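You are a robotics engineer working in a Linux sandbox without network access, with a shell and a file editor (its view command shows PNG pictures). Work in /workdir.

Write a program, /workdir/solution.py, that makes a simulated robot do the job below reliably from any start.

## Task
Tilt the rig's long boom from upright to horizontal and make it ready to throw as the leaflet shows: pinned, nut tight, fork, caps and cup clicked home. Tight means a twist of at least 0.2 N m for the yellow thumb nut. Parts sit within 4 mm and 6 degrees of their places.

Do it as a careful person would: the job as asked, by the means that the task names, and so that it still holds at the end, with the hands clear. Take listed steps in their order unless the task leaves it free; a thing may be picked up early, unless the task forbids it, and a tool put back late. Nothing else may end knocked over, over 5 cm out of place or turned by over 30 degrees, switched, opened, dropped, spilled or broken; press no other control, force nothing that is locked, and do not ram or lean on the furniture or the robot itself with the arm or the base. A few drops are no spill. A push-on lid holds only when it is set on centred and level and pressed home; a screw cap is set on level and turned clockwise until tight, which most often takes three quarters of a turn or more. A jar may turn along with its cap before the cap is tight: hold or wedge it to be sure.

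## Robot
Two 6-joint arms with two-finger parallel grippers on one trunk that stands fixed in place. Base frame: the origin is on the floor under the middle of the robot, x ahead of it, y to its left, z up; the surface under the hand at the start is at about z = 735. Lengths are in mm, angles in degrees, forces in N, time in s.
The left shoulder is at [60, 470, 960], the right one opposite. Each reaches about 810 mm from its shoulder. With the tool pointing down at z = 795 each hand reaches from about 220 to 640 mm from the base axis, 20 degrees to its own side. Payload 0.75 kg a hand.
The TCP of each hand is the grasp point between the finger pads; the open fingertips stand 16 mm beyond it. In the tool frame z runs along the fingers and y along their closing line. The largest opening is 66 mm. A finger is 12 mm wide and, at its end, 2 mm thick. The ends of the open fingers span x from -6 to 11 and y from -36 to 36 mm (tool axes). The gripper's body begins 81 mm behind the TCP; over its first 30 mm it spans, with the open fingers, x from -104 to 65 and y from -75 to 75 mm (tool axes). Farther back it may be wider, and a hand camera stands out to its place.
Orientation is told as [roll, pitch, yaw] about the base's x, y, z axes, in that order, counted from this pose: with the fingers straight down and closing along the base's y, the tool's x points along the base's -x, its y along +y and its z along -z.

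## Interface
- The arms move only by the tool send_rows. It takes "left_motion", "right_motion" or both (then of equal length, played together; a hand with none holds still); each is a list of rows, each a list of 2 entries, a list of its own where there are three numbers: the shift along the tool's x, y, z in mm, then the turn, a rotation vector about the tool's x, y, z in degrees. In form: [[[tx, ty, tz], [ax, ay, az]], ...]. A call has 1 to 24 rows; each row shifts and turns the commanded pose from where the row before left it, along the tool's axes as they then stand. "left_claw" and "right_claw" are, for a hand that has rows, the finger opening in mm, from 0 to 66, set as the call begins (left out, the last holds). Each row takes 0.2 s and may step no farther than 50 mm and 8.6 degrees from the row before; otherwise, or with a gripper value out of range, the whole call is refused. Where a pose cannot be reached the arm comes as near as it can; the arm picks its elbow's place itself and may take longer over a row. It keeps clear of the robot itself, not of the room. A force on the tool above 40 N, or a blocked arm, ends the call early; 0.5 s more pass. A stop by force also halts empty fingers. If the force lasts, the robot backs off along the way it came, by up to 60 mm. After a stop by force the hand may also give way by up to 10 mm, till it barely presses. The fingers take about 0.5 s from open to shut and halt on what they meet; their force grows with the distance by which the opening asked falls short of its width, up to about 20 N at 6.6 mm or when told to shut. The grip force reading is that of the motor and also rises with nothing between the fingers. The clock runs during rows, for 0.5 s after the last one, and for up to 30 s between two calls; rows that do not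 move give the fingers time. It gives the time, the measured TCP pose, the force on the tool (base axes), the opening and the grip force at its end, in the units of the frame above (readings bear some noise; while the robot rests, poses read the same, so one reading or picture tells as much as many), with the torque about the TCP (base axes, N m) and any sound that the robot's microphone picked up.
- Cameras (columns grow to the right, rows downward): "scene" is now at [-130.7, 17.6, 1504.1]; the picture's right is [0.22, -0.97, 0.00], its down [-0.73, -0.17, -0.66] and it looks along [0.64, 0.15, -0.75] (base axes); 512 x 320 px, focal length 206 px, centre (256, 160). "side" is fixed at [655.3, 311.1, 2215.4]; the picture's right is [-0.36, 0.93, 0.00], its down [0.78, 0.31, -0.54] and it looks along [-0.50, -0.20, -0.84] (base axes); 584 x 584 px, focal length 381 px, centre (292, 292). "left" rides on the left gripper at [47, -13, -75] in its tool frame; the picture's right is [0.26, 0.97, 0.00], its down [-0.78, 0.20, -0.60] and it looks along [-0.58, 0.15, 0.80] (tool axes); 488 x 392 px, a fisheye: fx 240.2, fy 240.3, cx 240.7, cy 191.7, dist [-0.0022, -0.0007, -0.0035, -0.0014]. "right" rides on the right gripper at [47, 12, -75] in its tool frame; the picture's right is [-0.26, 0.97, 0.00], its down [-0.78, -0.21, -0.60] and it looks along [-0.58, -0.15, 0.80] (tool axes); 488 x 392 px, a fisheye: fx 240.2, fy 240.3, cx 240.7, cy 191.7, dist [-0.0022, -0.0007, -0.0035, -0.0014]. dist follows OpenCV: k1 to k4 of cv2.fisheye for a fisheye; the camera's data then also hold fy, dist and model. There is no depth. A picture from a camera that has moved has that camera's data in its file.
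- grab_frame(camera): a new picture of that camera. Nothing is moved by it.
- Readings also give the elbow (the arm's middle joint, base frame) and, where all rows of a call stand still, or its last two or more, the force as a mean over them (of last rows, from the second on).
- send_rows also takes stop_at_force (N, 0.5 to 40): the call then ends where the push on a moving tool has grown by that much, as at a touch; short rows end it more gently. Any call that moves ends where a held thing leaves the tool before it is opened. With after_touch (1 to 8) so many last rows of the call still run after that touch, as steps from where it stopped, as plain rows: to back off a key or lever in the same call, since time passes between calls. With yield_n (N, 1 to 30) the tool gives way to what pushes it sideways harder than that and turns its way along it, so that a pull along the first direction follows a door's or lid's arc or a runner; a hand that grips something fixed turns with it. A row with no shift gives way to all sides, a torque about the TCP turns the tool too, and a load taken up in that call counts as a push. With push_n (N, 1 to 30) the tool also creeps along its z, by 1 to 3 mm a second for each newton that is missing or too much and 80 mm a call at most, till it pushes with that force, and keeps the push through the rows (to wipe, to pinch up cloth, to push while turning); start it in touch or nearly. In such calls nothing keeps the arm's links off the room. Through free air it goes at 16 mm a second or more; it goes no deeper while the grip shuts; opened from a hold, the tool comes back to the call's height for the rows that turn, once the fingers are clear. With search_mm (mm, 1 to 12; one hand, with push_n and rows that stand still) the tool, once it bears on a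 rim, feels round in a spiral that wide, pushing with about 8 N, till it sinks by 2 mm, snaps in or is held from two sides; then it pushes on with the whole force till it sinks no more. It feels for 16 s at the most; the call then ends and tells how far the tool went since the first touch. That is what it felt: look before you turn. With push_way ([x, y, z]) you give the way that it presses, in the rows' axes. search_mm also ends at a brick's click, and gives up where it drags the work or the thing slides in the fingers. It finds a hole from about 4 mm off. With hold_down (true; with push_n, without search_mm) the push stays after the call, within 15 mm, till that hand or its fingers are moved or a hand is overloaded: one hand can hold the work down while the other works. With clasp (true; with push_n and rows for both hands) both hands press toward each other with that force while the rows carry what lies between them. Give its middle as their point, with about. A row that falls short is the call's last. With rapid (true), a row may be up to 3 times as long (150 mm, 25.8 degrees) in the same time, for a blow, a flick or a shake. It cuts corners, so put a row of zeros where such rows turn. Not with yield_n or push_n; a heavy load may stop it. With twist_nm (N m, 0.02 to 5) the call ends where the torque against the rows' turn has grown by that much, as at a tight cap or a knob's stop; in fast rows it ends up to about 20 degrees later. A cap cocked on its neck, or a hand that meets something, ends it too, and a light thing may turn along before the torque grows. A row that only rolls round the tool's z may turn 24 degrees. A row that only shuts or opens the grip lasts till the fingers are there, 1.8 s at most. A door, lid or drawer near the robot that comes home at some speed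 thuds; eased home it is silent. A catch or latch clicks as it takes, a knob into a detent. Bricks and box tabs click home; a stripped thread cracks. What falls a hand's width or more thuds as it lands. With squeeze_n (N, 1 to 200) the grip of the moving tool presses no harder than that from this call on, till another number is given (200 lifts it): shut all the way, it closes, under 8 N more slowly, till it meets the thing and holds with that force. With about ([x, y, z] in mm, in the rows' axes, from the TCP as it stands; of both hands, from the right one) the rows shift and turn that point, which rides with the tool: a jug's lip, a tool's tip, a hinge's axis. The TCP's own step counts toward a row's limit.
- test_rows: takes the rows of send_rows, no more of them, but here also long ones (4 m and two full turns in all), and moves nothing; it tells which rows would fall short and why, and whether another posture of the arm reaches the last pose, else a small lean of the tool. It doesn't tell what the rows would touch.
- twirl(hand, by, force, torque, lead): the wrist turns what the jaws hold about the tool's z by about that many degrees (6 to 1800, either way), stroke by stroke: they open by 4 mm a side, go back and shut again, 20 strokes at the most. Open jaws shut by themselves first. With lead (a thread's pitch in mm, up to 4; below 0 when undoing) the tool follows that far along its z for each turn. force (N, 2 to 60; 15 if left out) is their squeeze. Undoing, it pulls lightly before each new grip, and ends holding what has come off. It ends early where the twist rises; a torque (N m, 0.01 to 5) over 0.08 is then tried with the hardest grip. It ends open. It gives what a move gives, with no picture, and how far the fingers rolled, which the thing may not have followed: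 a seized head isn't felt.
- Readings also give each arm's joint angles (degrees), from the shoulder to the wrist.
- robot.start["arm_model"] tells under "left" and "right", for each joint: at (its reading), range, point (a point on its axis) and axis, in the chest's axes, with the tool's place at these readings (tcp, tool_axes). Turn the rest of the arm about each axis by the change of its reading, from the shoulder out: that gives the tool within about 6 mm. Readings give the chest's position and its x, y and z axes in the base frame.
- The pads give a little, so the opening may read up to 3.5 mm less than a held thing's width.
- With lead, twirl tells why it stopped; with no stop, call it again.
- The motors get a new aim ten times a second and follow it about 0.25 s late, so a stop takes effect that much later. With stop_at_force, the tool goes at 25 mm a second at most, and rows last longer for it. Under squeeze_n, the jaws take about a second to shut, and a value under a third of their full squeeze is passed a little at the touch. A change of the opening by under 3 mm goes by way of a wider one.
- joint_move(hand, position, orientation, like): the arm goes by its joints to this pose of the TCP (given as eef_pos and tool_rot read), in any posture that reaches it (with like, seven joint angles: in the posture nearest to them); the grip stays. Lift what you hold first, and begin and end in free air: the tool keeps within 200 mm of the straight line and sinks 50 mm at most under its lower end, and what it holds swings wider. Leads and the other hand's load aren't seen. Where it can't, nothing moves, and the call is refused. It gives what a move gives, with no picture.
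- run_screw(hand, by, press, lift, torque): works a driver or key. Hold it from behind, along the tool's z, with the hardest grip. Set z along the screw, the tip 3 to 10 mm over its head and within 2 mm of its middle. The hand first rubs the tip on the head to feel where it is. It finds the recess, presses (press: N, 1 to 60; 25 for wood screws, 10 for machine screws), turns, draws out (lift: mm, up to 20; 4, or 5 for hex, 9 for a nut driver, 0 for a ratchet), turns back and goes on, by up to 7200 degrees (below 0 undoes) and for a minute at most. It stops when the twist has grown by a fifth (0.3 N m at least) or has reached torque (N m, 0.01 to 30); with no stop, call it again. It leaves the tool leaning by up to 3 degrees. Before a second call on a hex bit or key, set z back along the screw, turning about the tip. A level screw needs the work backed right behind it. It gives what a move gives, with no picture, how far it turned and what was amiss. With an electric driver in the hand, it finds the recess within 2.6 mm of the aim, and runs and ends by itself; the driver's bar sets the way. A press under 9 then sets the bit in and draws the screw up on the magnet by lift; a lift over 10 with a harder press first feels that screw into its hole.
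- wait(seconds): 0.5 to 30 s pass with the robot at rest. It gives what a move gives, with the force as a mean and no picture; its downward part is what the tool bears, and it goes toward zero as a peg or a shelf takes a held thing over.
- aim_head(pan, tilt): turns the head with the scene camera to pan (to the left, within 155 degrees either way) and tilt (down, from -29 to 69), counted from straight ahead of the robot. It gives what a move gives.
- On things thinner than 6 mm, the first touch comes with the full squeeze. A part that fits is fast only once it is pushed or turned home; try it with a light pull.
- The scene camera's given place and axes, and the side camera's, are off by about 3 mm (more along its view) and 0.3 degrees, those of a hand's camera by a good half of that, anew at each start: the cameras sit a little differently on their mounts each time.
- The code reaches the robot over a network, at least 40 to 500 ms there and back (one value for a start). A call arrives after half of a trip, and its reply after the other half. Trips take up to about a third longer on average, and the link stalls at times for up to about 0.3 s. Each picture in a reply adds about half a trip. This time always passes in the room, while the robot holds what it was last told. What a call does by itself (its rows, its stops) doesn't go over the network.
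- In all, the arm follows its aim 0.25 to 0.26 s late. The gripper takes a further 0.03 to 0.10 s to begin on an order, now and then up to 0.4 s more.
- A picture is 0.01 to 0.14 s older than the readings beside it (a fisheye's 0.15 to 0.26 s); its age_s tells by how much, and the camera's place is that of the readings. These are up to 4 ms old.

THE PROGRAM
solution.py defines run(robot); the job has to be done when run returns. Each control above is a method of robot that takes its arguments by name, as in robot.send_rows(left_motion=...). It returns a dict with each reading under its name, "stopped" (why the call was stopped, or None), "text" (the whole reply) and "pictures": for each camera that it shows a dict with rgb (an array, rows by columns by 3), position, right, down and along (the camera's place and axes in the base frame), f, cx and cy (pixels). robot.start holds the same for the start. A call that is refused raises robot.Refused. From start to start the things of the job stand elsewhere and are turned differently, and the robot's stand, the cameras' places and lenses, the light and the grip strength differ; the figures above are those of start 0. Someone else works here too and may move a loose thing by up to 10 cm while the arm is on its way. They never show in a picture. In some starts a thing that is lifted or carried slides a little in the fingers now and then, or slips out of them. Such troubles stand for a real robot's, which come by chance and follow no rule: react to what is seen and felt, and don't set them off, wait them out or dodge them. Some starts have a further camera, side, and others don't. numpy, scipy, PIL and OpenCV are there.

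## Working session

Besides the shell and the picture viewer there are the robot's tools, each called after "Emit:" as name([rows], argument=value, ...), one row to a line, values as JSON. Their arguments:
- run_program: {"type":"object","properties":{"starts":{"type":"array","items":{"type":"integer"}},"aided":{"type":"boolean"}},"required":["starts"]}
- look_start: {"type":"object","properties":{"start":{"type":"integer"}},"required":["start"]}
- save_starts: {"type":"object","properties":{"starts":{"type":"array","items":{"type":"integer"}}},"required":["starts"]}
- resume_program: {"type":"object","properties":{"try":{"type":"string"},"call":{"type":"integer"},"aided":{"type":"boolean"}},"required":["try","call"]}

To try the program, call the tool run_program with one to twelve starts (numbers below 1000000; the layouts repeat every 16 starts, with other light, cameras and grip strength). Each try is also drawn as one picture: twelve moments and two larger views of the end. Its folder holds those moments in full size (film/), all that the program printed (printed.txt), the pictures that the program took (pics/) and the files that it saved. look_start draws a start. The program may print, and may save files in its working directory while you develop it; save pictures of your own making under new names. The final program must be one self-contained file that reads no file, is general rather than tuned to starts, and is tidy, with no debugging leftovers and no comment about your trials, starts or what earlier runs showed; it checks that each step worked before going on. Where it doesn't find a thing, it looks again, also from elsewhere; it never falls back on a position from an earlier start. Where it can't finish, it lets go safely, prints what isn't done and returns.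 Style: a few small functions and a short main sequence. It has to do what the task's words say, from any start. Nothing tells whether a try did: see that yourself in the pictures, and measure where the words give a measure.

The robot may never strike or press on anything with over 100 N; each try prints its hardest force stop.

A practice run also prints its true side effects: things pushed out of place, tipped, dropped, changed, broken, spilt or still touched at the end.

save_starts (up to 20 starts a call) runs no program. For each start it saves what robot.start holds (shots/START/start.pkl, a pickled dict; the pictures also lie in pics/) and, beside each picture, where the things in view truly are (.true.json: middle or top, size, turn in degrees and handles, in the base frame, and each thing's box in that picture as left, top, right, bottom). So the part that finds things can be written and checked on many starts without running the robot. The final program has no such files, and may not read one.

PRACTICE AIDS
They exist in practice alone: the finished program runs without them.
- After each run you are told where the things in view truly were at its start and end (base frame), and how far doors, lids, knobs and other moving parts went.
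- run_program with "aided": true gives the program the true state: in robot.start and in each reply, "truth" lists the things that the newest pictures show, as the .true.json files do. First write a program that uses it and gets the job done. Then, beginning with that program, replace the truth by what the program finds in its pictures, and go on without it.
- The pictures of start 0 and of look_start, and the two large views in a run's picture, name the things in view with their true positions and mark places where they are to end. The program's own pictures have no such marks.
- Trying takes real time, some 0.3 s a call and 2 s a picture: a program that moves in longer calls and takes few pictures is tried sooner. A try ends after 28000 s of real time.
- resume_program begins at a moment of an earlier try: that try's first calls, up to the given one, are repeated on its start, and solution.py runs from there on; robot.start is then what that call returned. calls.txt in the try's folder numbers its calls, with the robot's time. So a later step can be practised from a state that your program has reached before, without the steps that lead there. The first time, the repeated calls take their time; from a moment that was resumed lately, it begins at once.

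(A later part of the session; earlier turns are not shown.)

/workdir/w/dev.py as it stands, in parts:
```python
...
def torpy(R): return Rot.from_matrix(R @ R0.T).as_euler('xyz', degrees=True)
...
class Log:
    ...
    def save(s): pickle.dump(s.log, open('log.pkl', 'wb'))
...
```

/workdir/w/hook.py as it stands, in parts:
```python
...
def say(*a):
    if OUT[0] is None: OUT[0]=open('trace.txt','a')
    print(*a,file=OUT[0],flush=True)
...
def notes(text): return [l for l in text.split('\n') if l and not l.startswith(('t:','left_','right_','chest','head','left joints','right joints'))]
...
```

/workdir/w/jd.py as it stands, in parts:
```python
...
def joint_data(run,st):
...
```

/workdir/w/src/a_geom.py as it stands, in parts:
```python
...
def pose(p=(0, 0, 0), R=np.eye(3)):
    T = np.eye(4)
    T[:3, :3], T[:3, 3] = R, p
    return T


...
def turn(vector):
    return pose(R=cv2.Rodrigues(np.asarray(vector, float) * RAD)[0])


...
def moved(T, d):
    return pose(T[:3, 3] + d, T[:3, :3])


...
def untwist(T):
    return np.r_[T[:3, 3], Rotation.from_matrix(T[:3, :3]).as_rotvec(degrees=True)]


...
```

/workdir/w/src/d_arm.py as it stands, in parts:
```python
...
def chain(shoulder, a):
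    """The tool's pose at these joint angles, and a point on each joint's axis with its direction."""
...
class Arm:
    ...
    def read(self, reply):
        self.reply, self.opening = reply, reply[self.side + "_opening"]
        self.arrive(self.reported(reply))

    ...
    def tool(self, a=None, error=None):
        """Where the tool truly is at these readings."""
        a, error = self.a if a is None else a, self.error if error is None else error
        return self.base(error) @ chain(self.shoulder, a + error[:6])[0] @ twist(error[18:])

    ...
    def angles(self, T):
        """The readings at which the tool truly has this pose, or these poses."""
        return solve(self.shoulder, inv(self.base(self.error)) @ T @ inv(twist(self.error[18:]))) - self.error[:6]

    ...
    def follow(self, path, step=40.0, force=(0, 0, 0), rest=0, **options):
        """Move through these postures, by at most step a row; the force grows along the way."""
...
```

View /tmp/m.png

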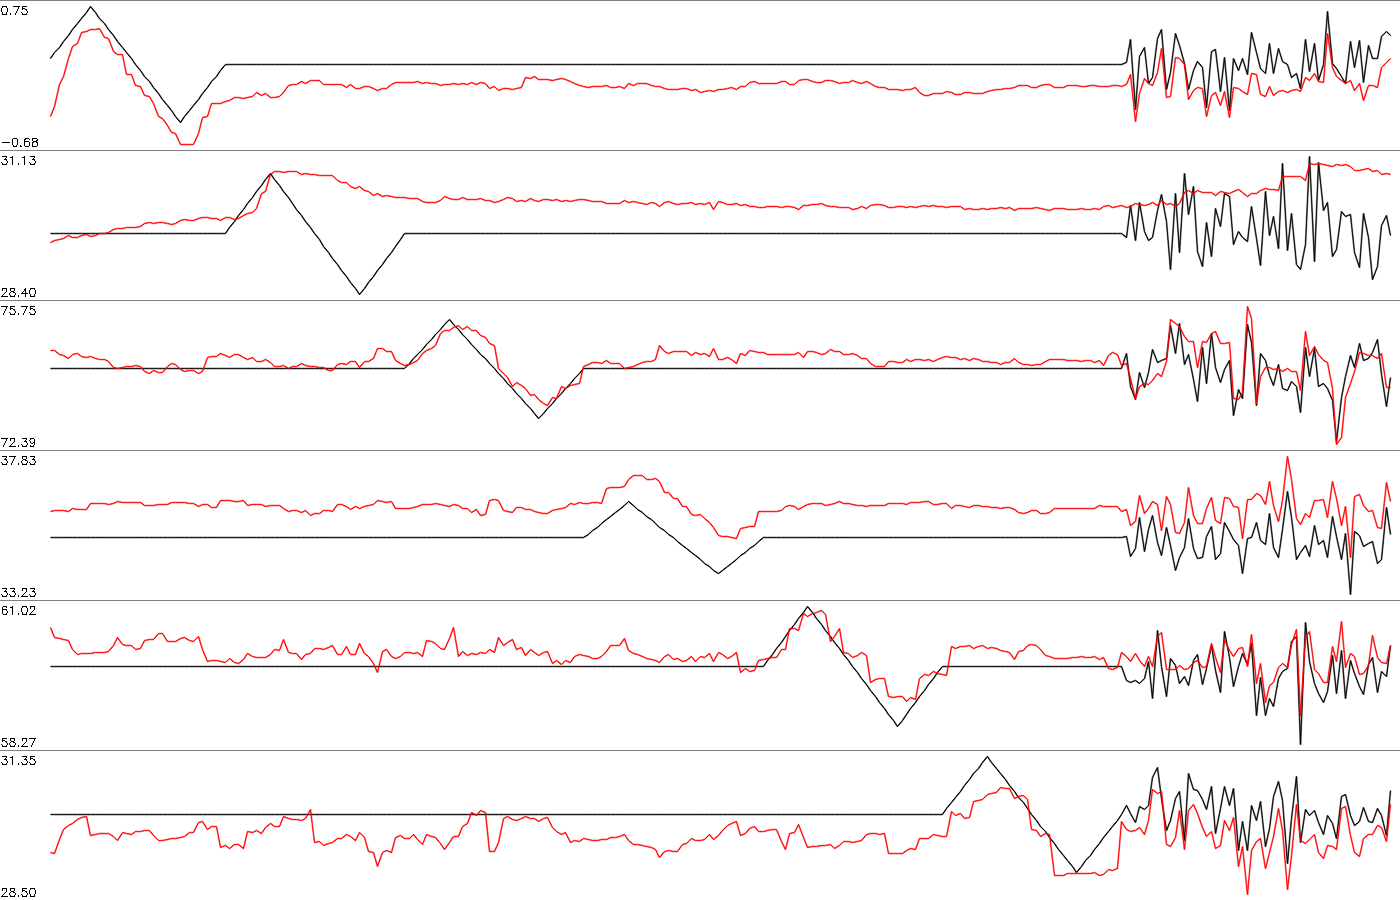

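```bash
cd /workdir/w; cat > /tmp/b.py <<'E'
from jd import *
np.set_printoptions(precision=2,formatter={'float':lambda v:'%6.2f'%v})
D=joint_data(11,0); D=D[-300:]
for k in list(range(120,140))+list(range(200,242)):
    d=D[k]; q=np.array(d['r']['right_joint angles'])[[0,1,3,4,5,6]]; C=chain(d['sh'],d['cs'][-1])[0]; T=chain(d['sh'],d['a'])[0]
    print(k,'%.2f %.2f'%(d['cs'][-1][3],d['cs'][-1][5]),' '.join('%5.1f'%v for v in q),'err',(T-C)[:3,3].round(1),untwist(inv(C)@T)[3:],'%.1f'%(d['r']['t']-D[k-1]['r']['t']),d['r']['right_wrist_force'])
E
python - < /tmp/b.py
```

```text
120 35.24 30.15  -0.1  30.2  74.3  36.3  60.1  29.6 err [ -0.30   0.40  -5.40] [ -0.20   0.91   0.57] 1.0 [4.2, 0.0, 0.6]
121 35.36 30.15  -0.1  30.2  74.4  36.3  60.1  29.6 err [ -0.40   0.20  -5.70] [ -0.11   0.86   0.52] 1.0 [3.5, 0.5, 0.3]
122 35.48 30.15  -0.1  30.2  74.4  36.3  60.1  29.6 err [ -0.50  -0.10  -5.90] [ -0.02   0.81   0.46] 1.0 [-2.4, -0.6, -1.5]
123 35.60 30.15  -0.1  30.2  74.3  36.3  60.1  29.6 err [ -0.50  -0.30  -5.90] [  0.07   0.76   0.40] 1.1 [-1.7, -0.4, -0.9]
124 35.72 30.15  -0.1  30.2  74.3  36.7  60.3  29.6 err [ -1.00   0.80  -5.30] [ -0.14   1.02   0.57] 1.0 [-1.8, 0.5, -0.3]
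125 35.84 30.15  -0.1  30.2  74.3  36.8  60.3  29.6 err [ -1.10   0.50  -5.30] [ -0.05   1.05   0.57] 1.0 [-3.0, 0.0, -1.3]
126 35.96 30.15  -0.1  30.2  74.3  36.8  60.4  29.6 err [ -1.20   0.20  -5.50] [  0.04   1.00   0.51] 1.0 [0.8, 0.1, 0.4]
127 36.08 30.15  -0.1  30.2  74.3  36.8  60.4  29.6 err [ -1.20  -0.00  -5.60] [  0.13   0.95   0.46] 1.0 [0.1, 0.5, -1.4]
128 36.20 30.15  -0.1  30.2  74.3  36.8  60.4  29.7 err [ -1.20  -0.30  -5.70] [  0.22   0.98   0.45] 1.0 [-6.0, 0.3, -2.2]
129 36.32 30.15  -0.1  30.2  74.3  37.1  60.2  29.5 err [ -0.50   0.20  -5.20] [  0.01   0.84   0.34] 1.0 [3.6, -0.2, 1.4]
130 36.20 30.15  -0.1  30.2  74.3  37.2  60.1  29.5 err [ -0.30   0.50  -4.90] [ -0.18   0.89   0.40] 1.1 [0.2, 0.5, 1.2]
131 36.08 30.15  -0.1  30.2  74.3  37.2  60.1  29.4 err [ -0.30   1.00  -4.70] [ -0.27   0.95   0.46] 1.0 [4.8, 1.2, 1.3]
132 35.96 30.15  -0.1  30.2  74.3  37.3  60.1  29.4 err [ -0.40   1.30  -4.70] [ -0.36   1.00   0.52] 1.0 [3.1, -0.3, 0.7]
133 35.84 30.15  -0.1  30.2  74.4  37.1  60.1  29.4 err [ -0.40   1.20  -4.80] [ -0.35   0.97   0.52] 1.0 [4.1, 0.4, 1.2]
134 35.72 30.15  -0.1  30.2  74.4  37.1  60.1  29.4 err [ -0.30   1.40  -4.80] [ -0.44   1.02   0.58] 1.0 [3.3, -0.2, 0.4]
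135 35.60 30.15  -0.1  30.2  74.4  37.1  60.0  29.4 err [ -0.30   1.60  -4.80] [ -0.53   1.08   0.64] 1.0 [5.4, 0.3, 1.1]
136 35.48 30.15  -0.1  30.2  74.7  37.1  60.0  29.2 err [ -1.50   1.50  -6.10] [ -0.41   1.19   0.61] 1.0 [6.4, -0.6, 1.3]
137 35.36 30.15  -0.1  30.2  74.7  36.7  60.0  29.3 err [ -1.40   0.90  -6.60] [ -0.20   1.16   0.61] 1.0 [-3.6, 0.6, -2.2]
138 35.24 30.15  -0.1  30.2  74.7  36.7  60.0  29.3 err [ -1.30   1.10  -6.20] [ -0.29   1.21   0.67] 1.0 [-2.7, 1.6, -0.7]
139 35.12 30.15  -0.1  30.2  74.6  36.4  60.0  29.4 err [ -1.20   0.80  -6.20] [ -0.28   1.10   0.61] 1.1 [-2.2, 0.2, -0.7]
200 35.12 30.27  -0.1  30.1  74.5  36.3  59.7  29.7 err [  0.30  -0.20  -4.80] [ -0.43   0.63   0.64] 1.0 [3.7, -0.4, 1.6]
201 35.12 30.39  -0.1  30.1  74.5  36.2  60.3  30.1 err [ -1.50   0.00  -5.40] [ -0.04   1.06   0.95] 1.0 [-4.5, 0.3, -1.8]
202 35.12 30.51  -0.1  30.1  74.5  36.2  60.3  30.1 err [ -1.30   0.00  -5.20] [ -0.14   1.06   0.83] 1.1 [-5.0, 0.3, -0.8]
203 35.12 30.63  -0.1  30.1  74.4  36.2  60.3  30.1 err [ -1.20   0.00  -5.00] [ -0.14   1.06   0.71] 1.0 [-3.5, 0.5, -1.6]
204 35.12 30.75  -0.1  30.1  74.4  36.2  60.3  30.1 err [ -1.40   0.10  -4.70] [ -0.12   1.04   0.45] 1.0 [-2.3, 1.1, -1.0]
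205 35.12 30.87  -0.1  30.1  74.4  36.2  60.3  30.1 err [ -1.30   0.10  -4.60] [ -0.12   1.04   0.33] 1.0 [-1.1, 0.1, -0.3]
206 35.12 30.99  -0.1  30.1  74.4  36.2  60.3  30.4 err [ -1.30   0.10  -4.60] [ -0.16   1.03   0.57] 1.0 [-3.0, -1.5, 0.2]
207 35.12 31.11  -0.1  30.1  74.4  36.2  60.3  30.4 err [ -1.20   0.10  -4.50] [ -0.16   1.03   0.45] 1.0 [-1.7, -1.2, -0.5]
208 35.12 31.23  -0.1  30.1  74.4  36.2  60.3  30.4 err [ -1.10   0.10  -4.40] [ -0.16   1.03   0.33] 1.0 [-1.6, -0.3, -0.3]
209 35.12 31.35  -0.1  30.1  74.4  36.2  60.3  30.6 err [ -1.00   0.10  -4.30] [ -0.17   0.97   0.29] 1.0 [-1.1, -0.6, -0.2]
210 35.12 31.23  -0.1  30.1  74.3  36.2  60.2  30.6 err [ -0.90   0.20  -4.20] [ -0.17   0.97   0.41] 1.0 [-1.0, -0.7, 0.1]
211 35.12 31.11  -0.1  30.1  74.3  36.2  60.2  30.6 err [ -0.90   0.30  -4.20] [ -0.17   0.97   0.53] 1.1 [-1.5, -0.4, -0.1]
212 35.12 30.99  -0.1  30.1  74.3  36.2  60.1  30.6 err [ -0.60   0.20  -4.20] [ -0.19   0.91   0.73] 1.0 [2.7, -0.7, 1.6]
213 35.12 30.87  -0.1  30.1  74.4  36.2  60.1  30.6 err [ -0.70   0.30  -4.30] [ -0.19   0.91   0.85] 1.0 [2.2, 0.4, 0.4]
214 35.12 30.75  -0.1  30.1  74.4  36.2  60.1  30.6 err [ -0.70   0.30  -4.40] [ -0.19   0.91   0.97] 1.0 [2.4, -0.7, 1.6]
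215 35.12 30.63  -0.1  30.1  74.4  36.1  60.1  30.4 err [ -0.70   0.10  -4.60] [ -0.18   0.80   0.89] 1.0 [-4.3, 0.0, -1.2]
216 35.12 30.51  -0.1  30.1  74.3  36.0  60.2  30.4 err [ -0.90   0.20  -4.50] [ -0.06   0.86   0.93] 1.0 [-4.9, -0.4, -1.8]
217 35.12 30.39  -0.1  30.1  74.3  36.0  60.2  30.4 err [ -0.80   0.20  -4.40] [ -0.06   0.86   1.05] 1.0 [-4.1, 0.4, -1.5]
218 35.12 30.27  -0.1  30.1  74.3  36.0  60.3  30.4 err [ -1.00   0.30  -4.20] [ -0.05   0.92   1.09] 1.0 [-3.9, 0.0, -1.2]
219 35.12 30.15  -0.1  30.1  74.3  36.0  60.3  29.8 err [ -1.00   0.30  -4.20] [ -0.09   0.97   0.63] 1.0 [3.8, -0.6, 0.7]
220 35.12 30.03  -0.1  30.1  74.3  36.0  60.3  29.8 err [ -1.00   0.30  -4.30] [ -0.09   0.97   0.75] 1.0 [3.0, 0.1, 1.0]
221 35.12 29.91  -0.1  30.1  74.3  36.0  60.2  29.7 err [ -0.80   0.20  -4.30] [ -0.08   0.86   0.68] 1.1 [5.0, -0.6, 0.6]
222 35.12 29.79  -0.1  30.1  74.3  36.0  60.2  29.7 err [ -0.80   0.20  -4.50] [ -0.09   0.80   0.88] 1.0 [3.9, -0.5, 1.3]
223 35.12 29.67  -0.1  30.1  74.4  36.0  60.2  29.6 err [ -0.90   0.20  -4.60] [ -0.09   0.80   1.00] 1.0 [2.4, 0.3, 2.0]
224 35.12 29.55  -0.1  30.1  74.4  36.1  60.1  28.8 err [ -0.60   0.20  -4.60] [ -0.22   0.83   0.40] 1.0 [0.8, -0.9, 0.2]
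225 35.12 29.43  -0.1  30.1  74.4  36.1  60.1  28.8 err [ -0.60   0.20  -4.60] [ -0.22   0.83   0.52] 1.0 [1.3, -0.1, 0.1]
226 35.12 29.31  -0.1  30.1  74.4  36.1  60.1  28.8 err [ -0.60   0.20  -4.60] [ -0.23   0.83   0.64] 1.0 [1.2, 0.2, 1.0]
227 35.12 29.19  -0.1  30.1  74.4  36.1  60.1  28.8 err [ -0.60   0.40  -4.50] [ -0.23   0.83   0.76] 1.0 [-6.1, 0.6, -2.6]
228 35.12 29.07  -0.1  30.1  74.3  36.1  60.1  28.8 err [ -0.60   0.40  -4.40] [ -0.23   0.83   0.88] 1.0 [0.0, 0.3, 0.1]
229 35.12 28.95  -0.1  30.1  74.3  36.1  60.1  28.8 err [ -0.60   0.40  -4.40] [ -0.23   0.83   1.00] 1.0 [-1.0, -0.3, -0.1]
230 35.12 29.07  -0.1  30.1  74.3  36.1  60.1  28.8 err [ -0.50   0.30  -4.40] [ -0.23   0.83   0.88] 1.0 [0.5, -0.2, 0.4]
231 35.12 29.19  -0.1  30.1  74.3  36.2  60.1  28.8 err [ -0.60   0.30  -4.40] [ -0.23   0.83   0.76] 1.0 [1.7, -0.6, -0.5]
232 35.12 29.31  -0.1  30.1  74.3  36.2  60.1  28.8 err [ -0.60   0.40  -4.40] [ -0.23   0.83   0.64] 1.1 [0.6, -0.6, 0.2]
233 35.12 29.43  -0.1  30.1  74.3  36.2  60.1  28.9 err [ -0.50   0.40  -4.30] [ -0.22   0.83   0.52] 1.0 [-5.5, -0.3, -1.9]
234 35.12 29.55  -0.1  30.1  74.3  36.2  60.1  28.9 err [ -0.40   0.50  -4.10] [ -0.32   0.83   0.40] 1.0 [-5.1, 0.6, -1.5]
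235 35.12 29.67  -0.1  30.2  74.3  36.2  60.1  28.9 err [ -0.10   0.50  -4.10] [ -0.32   0.83   0.28] 1.0 [-1.7, -0.3, 0.2]
236 35.12 29.79  -0.1  30.1  74.6  36.2  59.8  29.0 err [ -0.40   0.30  -5.70] [ -0.25   0.79   0.38] 1.0 [7.4, -0.6, 2.5]
237 35.12 29.91  -0.1  30.1  74.6  36.2  59.9  29.0 err [ -0.60   0.40  -5.70] [ -0.24   0.79   0.26] 1.0 [-2.8, 0.6, -1.2]
238 35.12 30.03  -0.1  30.1  74.5  36.2  59.9  29.0 err [ -0.50   0.40  -5.50] [ -0.24   0.79   0.14] 1.0 [-5.8, 0.6, -2.8]
239 35.12 30.15  -0.1  30.2  74.3  36.0  60.1  30.0 err [ -0.50   0.20  -4.60] [ -0.12   0.85   0.79] 1.0 [-7.7, -0.2, -1.1]
240 35.17 30.33  -0.1  30.2  74.3  36.1  60.1  29.7 err [  0.30   0.40  -3.10] [ -0.23   0.85   0.32] 1.0 [1.1, -0.8, -0.2]
241 34.49 30.17   0.0  30.2  73.9  35.5  60.0  29.7 err [ -1.00  -0.50   0.60] [ -0.52   0.69   0.52] 3.8 [-9.6, -1.0, -0.2]
```

```bash
cd /workdir; cat > solution.py <<'E'
import sys; sys.path[:0]=['/workdir/w','/workdir/w/src']
from hook import *
import h_work as S
from dev import torpy
def run(robot):
    robot=Log(robot)
    try:
        arm=S.Arm(robot,'right'); T=arm.tool()
        arm.follow([arm.angles(S.pose((240,T[1,3]-60,1010),T[:3,:3])),arm.home])
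        a=np.array([0,30,75,35,60,30.])
        arm.follow([a],rest=3); C=S.chain(arm.shoulder,arm.command)[0]
        def show(tag,r):
            arm.read(r); T=arm.tool(); q=np.array(r['right_joint angles'])[[0,1,3,4,5,6]]
            say(tag,' '.join('%5.1f'%v for v in q),'err',(T-C)[:3,3].round(1),S.untwist(S.inv(C)@T)[3:].round(1),r['right_wrist_force'],np.array2string(np.array(r['right_wrist_torque'])@T[:3,:3],precision=2),r['t'],*notes(r['text']))
        def jm(): return robot.joint_move(hand='right',position=C[:3,3].tolist(),orientation=torpy(C[:3,:3]).tolist(),like=np.insert(arm.a,2,0).tolist())
        zero=[[[0,0,0],[0,0,0]]]
        for k in range(12): show('zero',robot.send_rows(right_motion=zero*2))
        for k in range(6): show('wait',robot.wait(seconds=1))
        for k in range(4): show('jm',jm())
        for k in range(12): show('zero',robot.send_rows(right_motion=zero*2))
        for k in range(14):
            C=C@S.turn(S.Z*.12); show('jmroll',jm())
        for axis in range(3):
            for d in [1]*12+[-1]*20:
                v=np.eye(3)[axis]*d*(.6,.4,.6)[axis]; C=S.moved(C,v); show('xyz'[axis]+'%+d'%d,robot.send_rows(right_motion=[[(v@C[:3,:3]).tolist(),[0,0,0]]]+zero))
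    finally: robot.save()
E
```

```text
(no output)
```

Emit:
run_program(starts=[0])

```text
start 0: the program ran to its end; ended at 152 s after 146 calls; force stops 0; side effects: none; picture: runs/012_start0/film.png
truly, at the start (base frame, mm): trigger pin middle [543.0, -321.0, 744.0], turned -45.0 degrees; boom extension middle [346.0, -175.0, 744.0], turned 34.0 degrees; throwing ball middle [413.0, -18.0, 761.0], turned -84.0 degrees; counterweight disc middle [484.0, -135.0, 741.0], turned 76.0 degrees; counterweight disc middle [477.0, 223.0, 741.0], turned 48.0 degrees; counterweight disc middle [336.0, 130.0, 741.0], turned -116.0 degrees; fork post middle [541.0, -173.0, 790.0], turned 99.0 degrees; locking cap middle [406.0, 251.0, 742.0], turned -78.0 degrees; locking cap middle [383.0, 203.0, 742.0], turned -135.0 degrees; ball cup middle [317.0, -13.0, 747.0], turned -176.0 degrees; yellow thumb nut middle [434.0, 134.0, 742.0], turned 129.0 degrees; rig boom middle [509.0, 49.0, 875.0], turned to 55.0 degrees (shut -8.0, open 58.0); boom leaflet middle [747.0, 61.0, 868.0], turned -94.0 degrees
truly, at the end (base frame, mm): trigger pin middle [543.0, -321.0, 744.0], turned -45.0 degrees; boom extension middle [346.0, -175.0, 744.0], turned 34.0 degrees; throwing ball middle [413.0, -18.0, 761.0], turned -84.0 degrees; counterweight disc middle [484.0, -135.0, 741.0], turned 76.0 degrees; counterweight disc middle [477.0, 223.0, 741.0], turned 48.0 degrees; counterweight disc middle [336.0, 130.0, 741.0], turned -116.0 degrees; fork post middle [541.0, -173.0, 790.0], turned 99.0 degrees; locking cap middle [406.0, 251.0, 742.0], turned -78.0 degrees; locking cap middle [383.0, 203.0, 742.0], turned -135.0 degrees; ball cup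 middle [317.0, -13.0, 747.0], turned -176.0 degrees; yellow thumb nut middle [434.0, 134.0, 742.0], turned 129.0 degrees; rig boom middle [509.0, 49.0, 875.0], turned to 55.0 degrees (shut -8.0, open 58.0); red plug middle [455.0, -528.0, 742.0], turned -90.0 degrees; red plug middle [455.0, -632.0, 742.0], turned -90.0 degrees; red lead middle [353.0, -580.0, 738.0]; blue plug middle [457.0, -698.0, 742.0], turned -90.0 degrees
truly, parts that move: rig boom turns from -8 (shut) to 58 (open) degrees: 55 at the start, 55 to 55 on the way, 55 at the end
```

```bash
cd /workdir; head -112 runs/012_start0/trace.txt | cut -c1-130 | sed 's/  */ /g'
```

```text
zero -0.6 29.4 74.9 36.4 60.4 29.0 err [-2.7 -3.6 -0. ] [-0.5 0.8 0.3] [-8.1, 0.2, -0.1] [ 0.17 0.19 -0.02] 8.0
zero -0.6 29.4 74.9 36.4 60.4 29.0 err [-2.5 -3.5 -0. ] [-0.5 0.8 0.3] [-7.0, -0.2, 0.3] [ 0.16 0.11 -0.05] 9.0
zero -0.6 29.4 74.8 36.4 60.4 29.0 err [-2.5 -3.5 -0.1] [-0.5 0.8 0.3] [-6.8, -0.5, 0.5] [ 0.11 0.12 -0.07] 10.0
zero -0.6 29.4 74.8 36.4 60.4 29.0 err [-2.4 -3.4 -0.1] [-0.5 0.8 0.2] [-6.2, -1.3, 1.2] [ 0.17 0.11 -0.05] 11.0
zero -0.6 29.4 74.8 36.4 60.4 29.0 err [-2.3 -3.4 -0.1] [-0.5 0.8 0.2] [-6.3, -0.1, 1.0] [ 0.11 0.1 -0.06] 12.0
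zero -0.6 29.5 74.8 36.4 60.4 29.0 err [-2.1 -3.3 -0.1] [-0.6 0.8 0.2] [-5.9, -0.3, 0.8] [ 0.12 0.09 -0.04] 13.1
zero -0.6 29.5 74.7 36.4 60.4 29.0 err [-2. -3.3 -0.2] [-0.6 0.8 0.2] [-5.3, -0.3, 0.6] [ 0.17 0.1 -0.04] 14.1
zero -0.6 29.5 74.7 36.4 60.4 29.0 err [-2. -3.5 -0. ] [-0.6 0.8 0.2] [-5.0, 0.0, 1.4] [ 0.15 0.08 -0. ] 15.1
zero -0.6 29.5 74.7 36.4 60.4 29.0 err [-2. -3.5 -0. ] [-0.6 0.8 0.2] [-5.2, -0.2, 0.4] [ 0.12 0.1 -0.05] 16.1
zero -0.6 29.5 74.7 36.4 60.3 29.0 err [-1.9 -3.4 -0.1] [-0.6 0.8 0.2] [-3.4, -0.5, 0.4] [ 0.08 0.06 -0.02] 17.1
zero -0.6 29.5 74.7 36.4 60.3 29.0 err [-1.8 -3.4 -0.1] [-0.6 0.8 0.2] [-4.1, -0.9, 0.8] [ 0.09 0.05 -0.04] 18.1
zero -0.5 29.5 74.7 36.4 60.3 29.0 err [-1.7 -3.3 -0.2] [-0.6 0.8 0.2] [-3.4, -0.1, 0.7] [ 0.07 0.06 -0.03] 19.1
wait -0.5 29.6 74.6 36.4 60.3 29.0 err [-1.7 -3.3 -0.3] [-0.6 0.8 0.2] [-3.9, -0.5, 0.0] [ 0.06 0.06 -0.02] 20.7
wait -0.5 29.6 74.6 36.4 60.3 29.0 err [-1.6 -3.2 -0.4] [-0.6 0.8 0.2] [-3.2, -0.5, 0.6] [ 0.09 0.07 -0.01] 22.3
wait -0.5 29.6 74.6 36.4 60.3 29.0 err [-1.3 -2.9 -0.7] [-0.6 0.8 0.2] [-2.7, -0.8, 0.5] [ 0.04 0.04 -0. ] 23.9
wait -0.5 29.6 74.6 36.4 60.3 29.0 err [-1.3 -2.9 -0.8] [-0.6 0.8 0.2] [-2.6, 0.7, 0.8] [0.06 0.04 0. ] 25.5
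wait -0.5 29.7 74.6 36.4 60.3 29.0 err [-1.2 -2.8 -0.9] [-0.6 0.8 0.2] [-2.5, -0.2, 1.3] [ 0.03 0.05 -0.02] 27.1
wait -0.5 29.7 74.6 36.4 60.3 29.0 err [-1.2 -2.8 -1.1] [-0.6 0.8 0.2] [-1.9, 0.1, 1.2] [0.06 0.04 0. ] 28.7
jm 0.0 29.9 74.6 35.1 60.3 30.0 err [-2.5 -1.6 -5.5] [0.7 0.6 0.3] [-5.2, 0.0, 0.8] [0.07 0.17 0.03] 29.5
jm 0.0 29.9 74.6 35.0 60.3 30.0 err [-2.4 -1.7 -5.6] [0.7 0.6 0.3] [-5.1, -0.9, 1.7] [0.06 0.2 0.01] 30.3
jm 0.0 29.9 74.6 35.0 60.3 30.0 err [-2.4 -1.4 -5.7] [0.7 0.6 0.3] [-5.8, -1.1, 0.1] [ 0.04 0.19 -0.01] 31.2
jm 0.0 29.9 74.6 35.0 60.2 30.0 err [-2.3 -1.3 -5.8] [0.7 0.6 0.3] [-4.6, -0.5, 1.5] [0.05 0.23 0.01] 32.0
zero 0.0 30.0 74.5 35.0 60.2 30.0 err [-2.3 -1.3 -5.9] [0.7 0.6 0.3] [-5.1, 0.5, 1.7] [0.03 0.13 0.04] 33.0
zero 0.0 30.0 74.5 35.0 60.2 30.0 err [-2.2 -1.2 -5.9] [0.7 0.5 0.2] [-4.4, -1.0, 0.5] [0.07 0.17 0.07] 34.0
zero 0.0 30.0 74.5 35.0 60.2 30.0 err [-2.1 -1.2 -6. ] [0.7 0.5 0.2] [-4.4, -1.2, 0.7] [0.04 0.14 0.02] 35.0
zero 0.0 30.0 74.5 35.0 60.2 30.0 err [-2. -1.2 -6. ] [0.7 0.5 0.2] [-4.0, 0.0, 0.7] [0.01 0.14 0. ] 36.0
zero 0.0 30.0 74.5 35.0 60.2 30.0 err [-2. -1.2 -6.1] [0.7 0.5 0.2] [-3.8, 0.2, -0.2] [0.02 0.13 0.01] 37.0
zero 0.0 30.0 74.5 35.0 60.2 30.0 err [-1.9 -1.2 -6.3] [0.7 0.5 0.2] [-3.5, -0.6, 1.1] [0.04 0.13 0.02] 38.0
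zero 0.1 30.1 74.5 35.0 60.2 30.0 err [-1.9 -1.1 -6.4] [0.7 0.5 0.2] [-3.8, -0.4, 0.8] [ 0.04 0.13 -0. ] 39.0
zero 0.1 30.1 74.5 35.0 60.2 30.0 err [-1.9 -1.1 -6.5] [0.7 0.5 0.2] [-2.9, -0.7, 0.4] [0.02 0.14 0. ] 40.1
zero 0.1 30.1 74.5 35.0 60.2 30.0 err [-1.9 -0.8 -6.5] [0.7 0.5 0.2] [-3.6, -0.6, 0.9] [0.02 0.13 0.01] 41.1
zero 0.1 30.1 74.5 35.0 60.1 30.0 err [-1.9 -0.7 -6.6] [0.7 0.5 0.2] [-3.6, -0.2, 0.4] [ 0.03 0.06 -0. ] 42.1
zero 0.1 30.1 74.5 35.0 60.1 30.0 err [-1.9 -0.7 -6.7] [0.8 0.5 0.2] [-2.7, 0.2, 0.5] [ 0. 0.1 -0.02] 43.1
zero 0.1 30.1 74.4 34.9 60.1 30.0 err [-1.8 -0.7 -6.8] [0.8 0.5 0.2] [-3.1, -0.5, 0.3] [0.01 0.12 0.01] 44.1
jmroll 0.1 30.1 74.4 34.9 60.1 30.0 err [-1.8 -0.7 -6.9] [0.8 0.5 0.1] [-3.3, -0.3, 1.1] [ 0.03 0.11 -0.01] 44.9
jmroll 0.1 30.2 74.5 34.9 59.8 30.1 err [-0.9 -1.1 -7.2] [0.7 0.3 0.1] [2.5, -0.4, 2.7] [ 0.13 0.16 -0.05] 45.7
jmroll 0.1 30.2 74.5 34.9 59.8 30.1 err [-1. -1.1 -7.5] [0.7 0.3 0. ] [3.0, -0.4, 3.5] [ 0.17 0.16 -0.04] 46.5
jmroll 0.1 30.2 74.5 34.9 59.8 30.1 err [-1.1 -1. -7.8] [ 0.7 0.3 -0.1] [2.7, -0.4, 2.6] [ 0.12 0.16 -0. ] 47.4
jmroll 0.1 30.2 74.6 34.9 59.8 30.1 err [-1.2 -1. -8. ] [ 0.7 0.4 -0.2] [3.3, -0.7, 1.7] [ 0.12 0.18 -0. ] 48.1
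jmroll 0.1 30.2 74.5 34.9 59.9 30.7 err [-1.5 -0.9 -8.1] [0.7 0.4 0.4] [-6.4, -0.3, -0.6] [-0.04 -0.19 -0.04] 49.0
jmroll 0.1 30.2 74.5 35.0 59.9 30.7 err [-1.4 -0.9 -8.1] [0.7 0.4 0.2] [-5.9, -0.6, -0.4] [-0.08 -0.21 -0.07] 49.8
jmroll 0.1 30.2 74.5 35.0 59.9 30.7 err [-1.4 -0.9 -8.1] [0.7 0.4 0.1] [-5.0, 0.2, -0.5] [-0.06 -0.15 -0.06] 50.6
jmroll 0.1 30.2 74.5 35.0 59.9 30.7 err [-1.4 -0.8 -8.1] [ 0.7 0.4 -0. ] [-5.6, 0.6, 0.3] [-0.05 -0.19 -0.03] 51.4
jmroll 0.1 30.2 74.5 35.0 59.9 30.7 err [-1.3 -0.8 -8.2] [ 0.7 0.5 -0.2] [-5.5, 0.9, -0.2] [-0.04 -0.17 -0.05] 52.2
jmroll 0.1 30.3 74.5 34.7 60.0 31.6 err [-1.5 -1. -8.6] [1. 0.4 0.5] [-2.6, 0.1, 0.7] [ 0.06 0.02 -0. ] 53.0
jmroll 0.1 30.3 74.5 34.7 59.9 31.6 err [-1.5 -1. -8.7] [1. 0.4 0.4] [-1.9, -0.4, 0.3] [ 0.04 -0.01 0. ] 53.8
jmroll 0.1 30.3 74.5 34.7 59.9 31.6 err [-1.5 -0.9 -8.8] [1. 0.4 0.2] [-2.1, 0.3, 0.2] [ 0.02 -0.04 -0.03] 54.6
jmroll 0.1 30.3 74.5 34.7 59.9 31.6 err [-1.5 -0.9 -8.9] [1. 0.4 0.1] [-1.9, -0.5, -0.8] [ 0.03 -0.03 -0.04] 55.4
x+1 0.1 30.3 74.5 34.7 59.9 31.6 err [-2.1 -0.9 -9. ] [1. 0.4 0.1] [-1.2, -0.6, 0.3] [ 0.04 -0.01 -0.01] 56.5
x+1 0.1 30.3 74.4 34.7 60.0 31.6 err [-2.6 -0.8 -9. ] [1. 0.4 0.1] [-6.2, 0.4, 0.1] [ 0.01 -0.04 -0.03] 57.5
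x+1 0.1 30.3 74.4 34.7 60.0 31.6 err [-3.1 -0.8 -8.9] [1. 0.4 0.1] [-6.5, 1.0, 0.1] [-0.01 -0.05 -0.02] 58.5
x+1 0.1 30.4 74.2 34.7 60.0 31.6 err [-2.9 -1.2 -8.3] [ 0.9 0.4 -0. ] [-11.6, 0.3, -0.5] [-0.11 -0.19 -0.01] 59.5
x+1 0.1 30.5 74.0 34.7 60.0 31.7 err [-2.8 -1.1 -8.2] [0.9 0.3 0.1] [-10.8, 0.7, -2.2] [-0.15 -0.15 -0.01] 60.5
x+1 0.1 30.7 73.6 34.7 60.2 31.7 err [-2.1 -0.6 -8.2] [ 0.9 0.4 -0. ] [-11.7, 0.5, -1.5] [-0.13 -0.17 -0. ] 61.5
x+1 0.1 30.8 73.6 34.7 60.2 31.7 err [-2.5 -0.6 -8.1] [ 0.8 0.4 -0. ] [-9.4, 0.1, -0.8] [-0.09 -0.2 0.02] 62.5
x+1 0.1 31.0 73.2 34.7 60.3 31.8 err [-2.2 -0.7 -8.1] [ 0.8 0.4 -0. ] [-10.9, -0.2, -1.6] [-0.16 -0.2 -0.01] 63.5
x+1 0.1 31.0 73.1 34.7 60.3 31.8 err [-2.7 -0.7 -7.9] [ 0.8 0.4 -0. ] [-10.5, 0.6, -1.2] [-0.13 -0.13 -0. ] 64.5
x+1 0.2 31.1 73.1 34.7 60.3 31.9 err [-3.1 -0.7 -8. ] [0.8 0.4 0.1] [-9.0, -0.6, -0.6] [-0.11 -0.05 0.03] 65.5
x+1 0.2 31.3 72.8 34.7 60.4 32.0 err [-2.8 -0.6 -8.3] [0.8 0.3 0.1] [-11.0, -0.7, -1.8] [-0.19 -0.18 0.04] 66.5
x+1 0.2 31.3 72.7 34.7 60.4 32.0 err [-3.2 -0.5 -8.1] [0.8 0.3 0.1] [-10.5, 0.1, -1.0] [-0.14 -0.13 0.01] 67.6
x-1 0.2 31.3 72.6 34.6 60.6 32.2 err [-2.6 -0.4 -7.8] [0.9 0.4 0.1] [-9.5, -0.4, -1.5] [-0.11 -0.15 -0. ] 68.6
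x-1 0.2 31.3 72.5 34.6 60.6 32.2 err [-1.8 -0.4 -7.7] [0.8 0.4 0.1] [-8.1, -0.1, -0.3] [-0.06 -0.11 -0. ] 69.6
x-1 0.2 31.3 72.5 34.6 60.6 32.2 err [-1.2 -0.4 -7.7] [0.8 0.4 0.1] [-3.4, 0.5, 0.9] [-0.01 -0.02 -0.03] 70.6
x-1 0.2 31.3 72.5 34.6 60.6 32.2 err [-0.7 -0.4 -8. ] [0.9 0.4 0.1] [3.7, 0.2, 2.0] [ 0.1 0.1 -0.05] 71.6
x-1 0.2 31.3 72.9 34.6 60.5 32.0 err [-1.3 -0.3 -9.8] [1. 0.5 0.1] [4.6, 0.4, 2.2] [ 0.16 0.13 -0.01] 72.6
x-1 0.2 31.3 72.9 34.6 60.5 32.3 err [ -0.8 -0.3 -10. ] [1. 0.5 0.4] [4.3, -0.5, 0.9] [ 0.02 0.15 -0. ] 73.6
x-1 0.2 31.3 73.0 34.6 60.5 32.3 err [ -0.3 -0.3 -10.3] [1. 0.6 0.5] [5.8, -0.7, 1.6] [0.1 0.2 0.01] 74.7
x-1 0.2 31.3 73.0 34.6 60.5 32.3 err [ 0.2 -0.3 -10.6] [1. 0.6 0.5] [4.5, -0.6, 1.4] [0.09 0.16 0.04] 75.7
x-1 0.2 31.3 73.0 34.6 60.5 32.3 err [ 0.6 -0.3 -10.9] [1.1 0.5 0.6] [5.3, 0.7, 1.7] [0.11 0.2 0.02] 76.7
x-1 0.2 31.3 73.5 34.6 60.3 32.3 err [ -0.2 -0.4 -13.4] [1.3 0.7 0.7] [6.7, -0.4, 2.3] [0.14 0.18 0.02] 77.7
x-1 0.2 31.3 73.6 34.6 60.2 32.3 err [ 0.3 -0.5 -13.7] [1.3 0.6 0.8] [6.2, 0.2, 1.4] [0.15 0.22 0. ] 78.7
x-1 0.2 31.3 73.6 34.6 60.2 32.3 err [ 0.5 -0.5 -14.3] [1.4 0.7 0.7] [7.7, 0.8, 1.2] [ 0.17 0.16 -0.01] 79.7
x-1 0.2 31.3 74.2 34.6 60.1 32.1 err [ -0.3 -0.9 -17.1] [1.6 0.9 0.8] [7.0, -0.6, 1.1] [ 0.15 0.16 -0.04] 80.7
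x-1 0.2 31.3 74.2 34.6 60.0 32.1 err [ 0.3 -0.9 -17.2] [1.6 0.9 0.8] [6.4, -0.2, 0.7] [ 0.16 0.12 -0. ] 81.7
x-1 0.2 31.3 74.8 34.7 59.8 32.0 err [ -1. -1. -20.5] [1.9 1. 1. ] [9.3, 0.2, 0.8] [ 0.19 0.16 -0.03] 82.7
x-1 0.2 31.3 74.8 34.7 59.8 32.0 err [ -0.5 -0.9 -20.5] [1.9 0.9 1.1] [9.1, -0.7, 0.5] [ 0.14 0.15 -0.01] 83.8
x-1 0.2 31.2 75.0 34.7 59.8 31.9 err [ -0.4 -1. -21.2] [1.9 1.1 1.1] [10.3, -0.2, 1.0] [ 0.15 0.1 -0.01] 84.8
x-1 0.2 31.2 75.2 34.7 59.8 31.9 err [ -0.7 -1.1 -22.4] [2.1 1.1 1.1] [11.1, -0.4, 0.4] [ 0.16 0.17 -0.01] 85.8
x-1 0.2 31.2 75.3 34.7 59.7 31.9 err [ -0.3 -1. -22.4] [2.1 1.1 1.1] [10.7, -0.6, -0.2] [ 0.18 0.11 -0.03] 86.8
x-1 0.2 31.2 75.7 34.8 59.6 31.8 err [ -1.1 -1. -24.5] [2.2 1.3 1.3] [12.2, -0.3, -0.1] [ 0.15 0.14 -0.01] 87.8
y+1 0.2 31.1 75.7 34.8 59.6 31.8 err [ -1.3 -1.3 -24.5] [2.2 1.3 1.3] [11.5, 0.1, -0.4] [0.16 0.12 0.04] 88.8
y+1 0.2 31.1 75.8 34.8 59.5 31.8 err [ -1.3 -1.7 -24.4] [2.2 1.3 1.3] [9.3, 0.4, -0.6] [ 0.2 0.14 -0.04] 89.8
y+1 0.2 31.1 75.8 34.8 59.5 31.8 err [ -1.3 -2.1 -24.2] [2.2 1.2 1.4] [8.5, -0.1, -0.9] [ 0.16 0.16 -0.01] 90.8
y+1 0.3 31.0 75.8 34.8 59.5 31.8 err [ -1.3 -1.9 -24.1] [2.2 1.2 1.3] [7.4, -0.8, -0.4] [ 0.19 0.14 -0.03] 91.8
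y+1 0.3 31.0 75.9 34.8 59.4 31.8 err [ -1.1 -2.3 -24. ] [2.1 1.2 1.3] [8.1, -0.7, -0.8] [ 0.18 0.14 -0.04] 92.8
y+1 0.3 31.0 75.9 34.8 59.3 31.8 err [ -1.4 -1.8 -23.7] [2.1 1.2 1.3] [7.7, -1.1, 0.5] [ 0.16 0.17 -0.02] 93.9
y+1 0.3 31.0 76.0 34.8 59.3 31.8 err [ -1.7 -2.2 -23.9] [2.1 1.2 1.3] [11.0, -0.6, -0.5] [ 0.15 0.15 -0.01] 94.9
y+1 0.4 30.9 76.2 34.8 59.1 31.8 err [ -1.9 -2.3 -24.9] [2.1 1.2 1.3] [11.4, -0.1, 0.6] [ 0.18 0.11 -0.02] 95.9
y+1 0.5 30.9 76.2 34.8 59.1 31.8 err [ -2.2 -1.9 -24.9] [2.1 1.2 1.3] [7.7, -0.8, -0.3] [ 0.12 0.12 -0.04] 96.9
y+1 0.5 30.9 76.2 34.8 59.1 31.8 err [ -2.2 -2.2 -24.8] [2.1 1.2 1.3] [7.2, -0.2, -0.9] [ 0.1 0.13 -0.02] 97.9
y+1 0.6 30.9 76.2 34.8 59.1 31.9 err [ -2.4 -1.6 -24.5] [2.1 1.2 1.3] [5.5, -1.0, -1.4] [ 0.02 0.05 -0.06] 98.9
y+1 0.7 30.8 76.4 34.8 59.0 31.9 err [ -2.6 -1.1 -24.6] [2.1 1.2 1.2] [11.4, -0.8, -0.1] [ 0.13 0.15 -0.04] 99.9
y-1 0.7 30.8 76.4 34.8 59.0 31.9 err [ -2.7 -0.7 -24.5] [2.1 1.2 1.2] [9.7, 0.7, -1.4] [ 0.02 0.06 -0.02] 100.9
y-1 0.7 30.8 76.4 34.8 59.0 31.9 err [ -2.8 -0.3 -24.3] [2.1 1.2 1.2] [5.3, -0.1, -2.6] [ 0.02 -0.06 -0.02] 101.9
y-1 0.7 30.7 76.4 34.8 59.0 31.9 err [ -2.6 -0.1 -24.1] [2.1 1.2 1.2] [3.9, 0.7, -1.8] [ 0.02 -0.04 0.01] 103.0
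y-1 0.7 30.7 76.4 34.8 59.0 31.9 err [ -2.6 0.3 -23.9] [2.1 1.2 1.2] [3.2, 0.3, -0.9] [ 0.01 -0.02 -0. ] 104.0
y-1 0.6 30.7 76.4 34.8 59.0 31.8 err [ -2.5 -0.5 -23.6] [2. 1.1 1.2] [6.0, 0.5, -2.2] [ 0.01 -0.12 0.01] 105.0
y-1 0.5 30.7 76.4 34.8 59.0 31.7 err [ -2.5 -0.3 -23.4] [2. 1.1 1.1] [8.9, 0.5, -1.0] [ 0.09 -0.02 -0.04] 106.0
y-1 0.5 30.6 76.4 34.9 59.0 31.7 err [ -2.5 0.1 -23.2] [2. 1.1 1.1] [3.3, 0.1, -2.3] [ 0.01 -0.04 -0.03] 107.0
y-1 0.5 30.6 76.4 34.9 59.0 31.7 err [ -2.5 0.3 -23.3] [2. 1.1 1.1] [1.7, 0.3, -2.2] [-0.02 -0.12 -0.02] 108.0
y-1 0.5 30.6 76.4 34.9 59.0 31.7 err [ -2.5 0.7 -23. ] [2. 1.1 1.1] [1.2, 0.7, -2.6] [-0. -0.17 -0.01] 109.0
y-1 0.5 30.6 76.3 34.9 59.0 31.7 err [ -2.3 1. -22.4] [1.9 1.1 1.1] [-3.3, -0.1, -2.4] [-0.05 -0.16 -0.02] 110.0
y-1 0.4 30.6 76.3 34.9 59.0 31.7 err [ -2.1 0.4 -22.2] [1.9 1. 1.1] [-1.2, 0.7, -2.0] [-0.05 -0.17 -0. ] 111.0
y-1 0.4 30.6 76.3 34.9 59.1 31.7 err [ -2.1 0.7 -21.9] [1.9 1. 1.1] [-0.9, 0.3, -1.9] [-0.08 -0.16 -0.01] 112.0
y-1 0.3 30.5 76.3 34.9 59.1 31.6 err [ -2. 0.8 -21.7] [1.9 0.9 1.1] [5.5, 0.9, -0.1] [ 0.03 -0.02 -0.03] 113.0
y-1 0.3 30.5 76.3 34.9 59.1 31.6 err [ -2.2 0.9 -21.5] [1.9 0.9 1.1] [1.7, 0.5, -1.6] [-0.01 -0.13 -0.01] 114.0
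y-1 0.1 30.5 76.3 34.9 59.1 31.5 err [ -1.8 -0.6 -21.2] [1.8 0.8 1.1] [2.5, 0.9, -2.0] [-0.06 -0.23 -0.05] 115.1
y-1 0.1 30.5 76.2 34.9 59.3 31.5 err [ -2.3 0. -21. ] [1.9 1. 1.1] [-3.1, -0.6, -3.2] [-0.08 -0.18 -0.05] 116.1
y-1 0.0 30.5 76.2 34.9 59.3 31.5 err [ -1.8 -0.6 -20.7] [1.9 0.9 1.2] [-1.2, 0.3, -2.8] [-0.06 -0.19 -0.01] 117.1
y-1 0.0 30.5 76.2 34.9 59.4 31.5 err [ -1.8 -0.2 -20.5] [1.8 0.9 1.2] [0.6, -0.1, -1.8] [ 0.01 -0.08 -0.03] 118.1
y-1 0.0 30.5 76.2 34.9 59.4 31.4 err [ -1.7 -0.1 -20.2] [1.8 0.9 1.1] [-0.5, 0.8, -1.2] [-0.05 -0.18 -0.01] 119.1
y-1 -0.1 30.4 76.1 34.9 59.5 31.4 err [ -2. 0. -19.9] [1.9 0.9 1.1] [-2.8, 0.2, -2.4] [-0.07 -0.18 -0.02] 120.1
```

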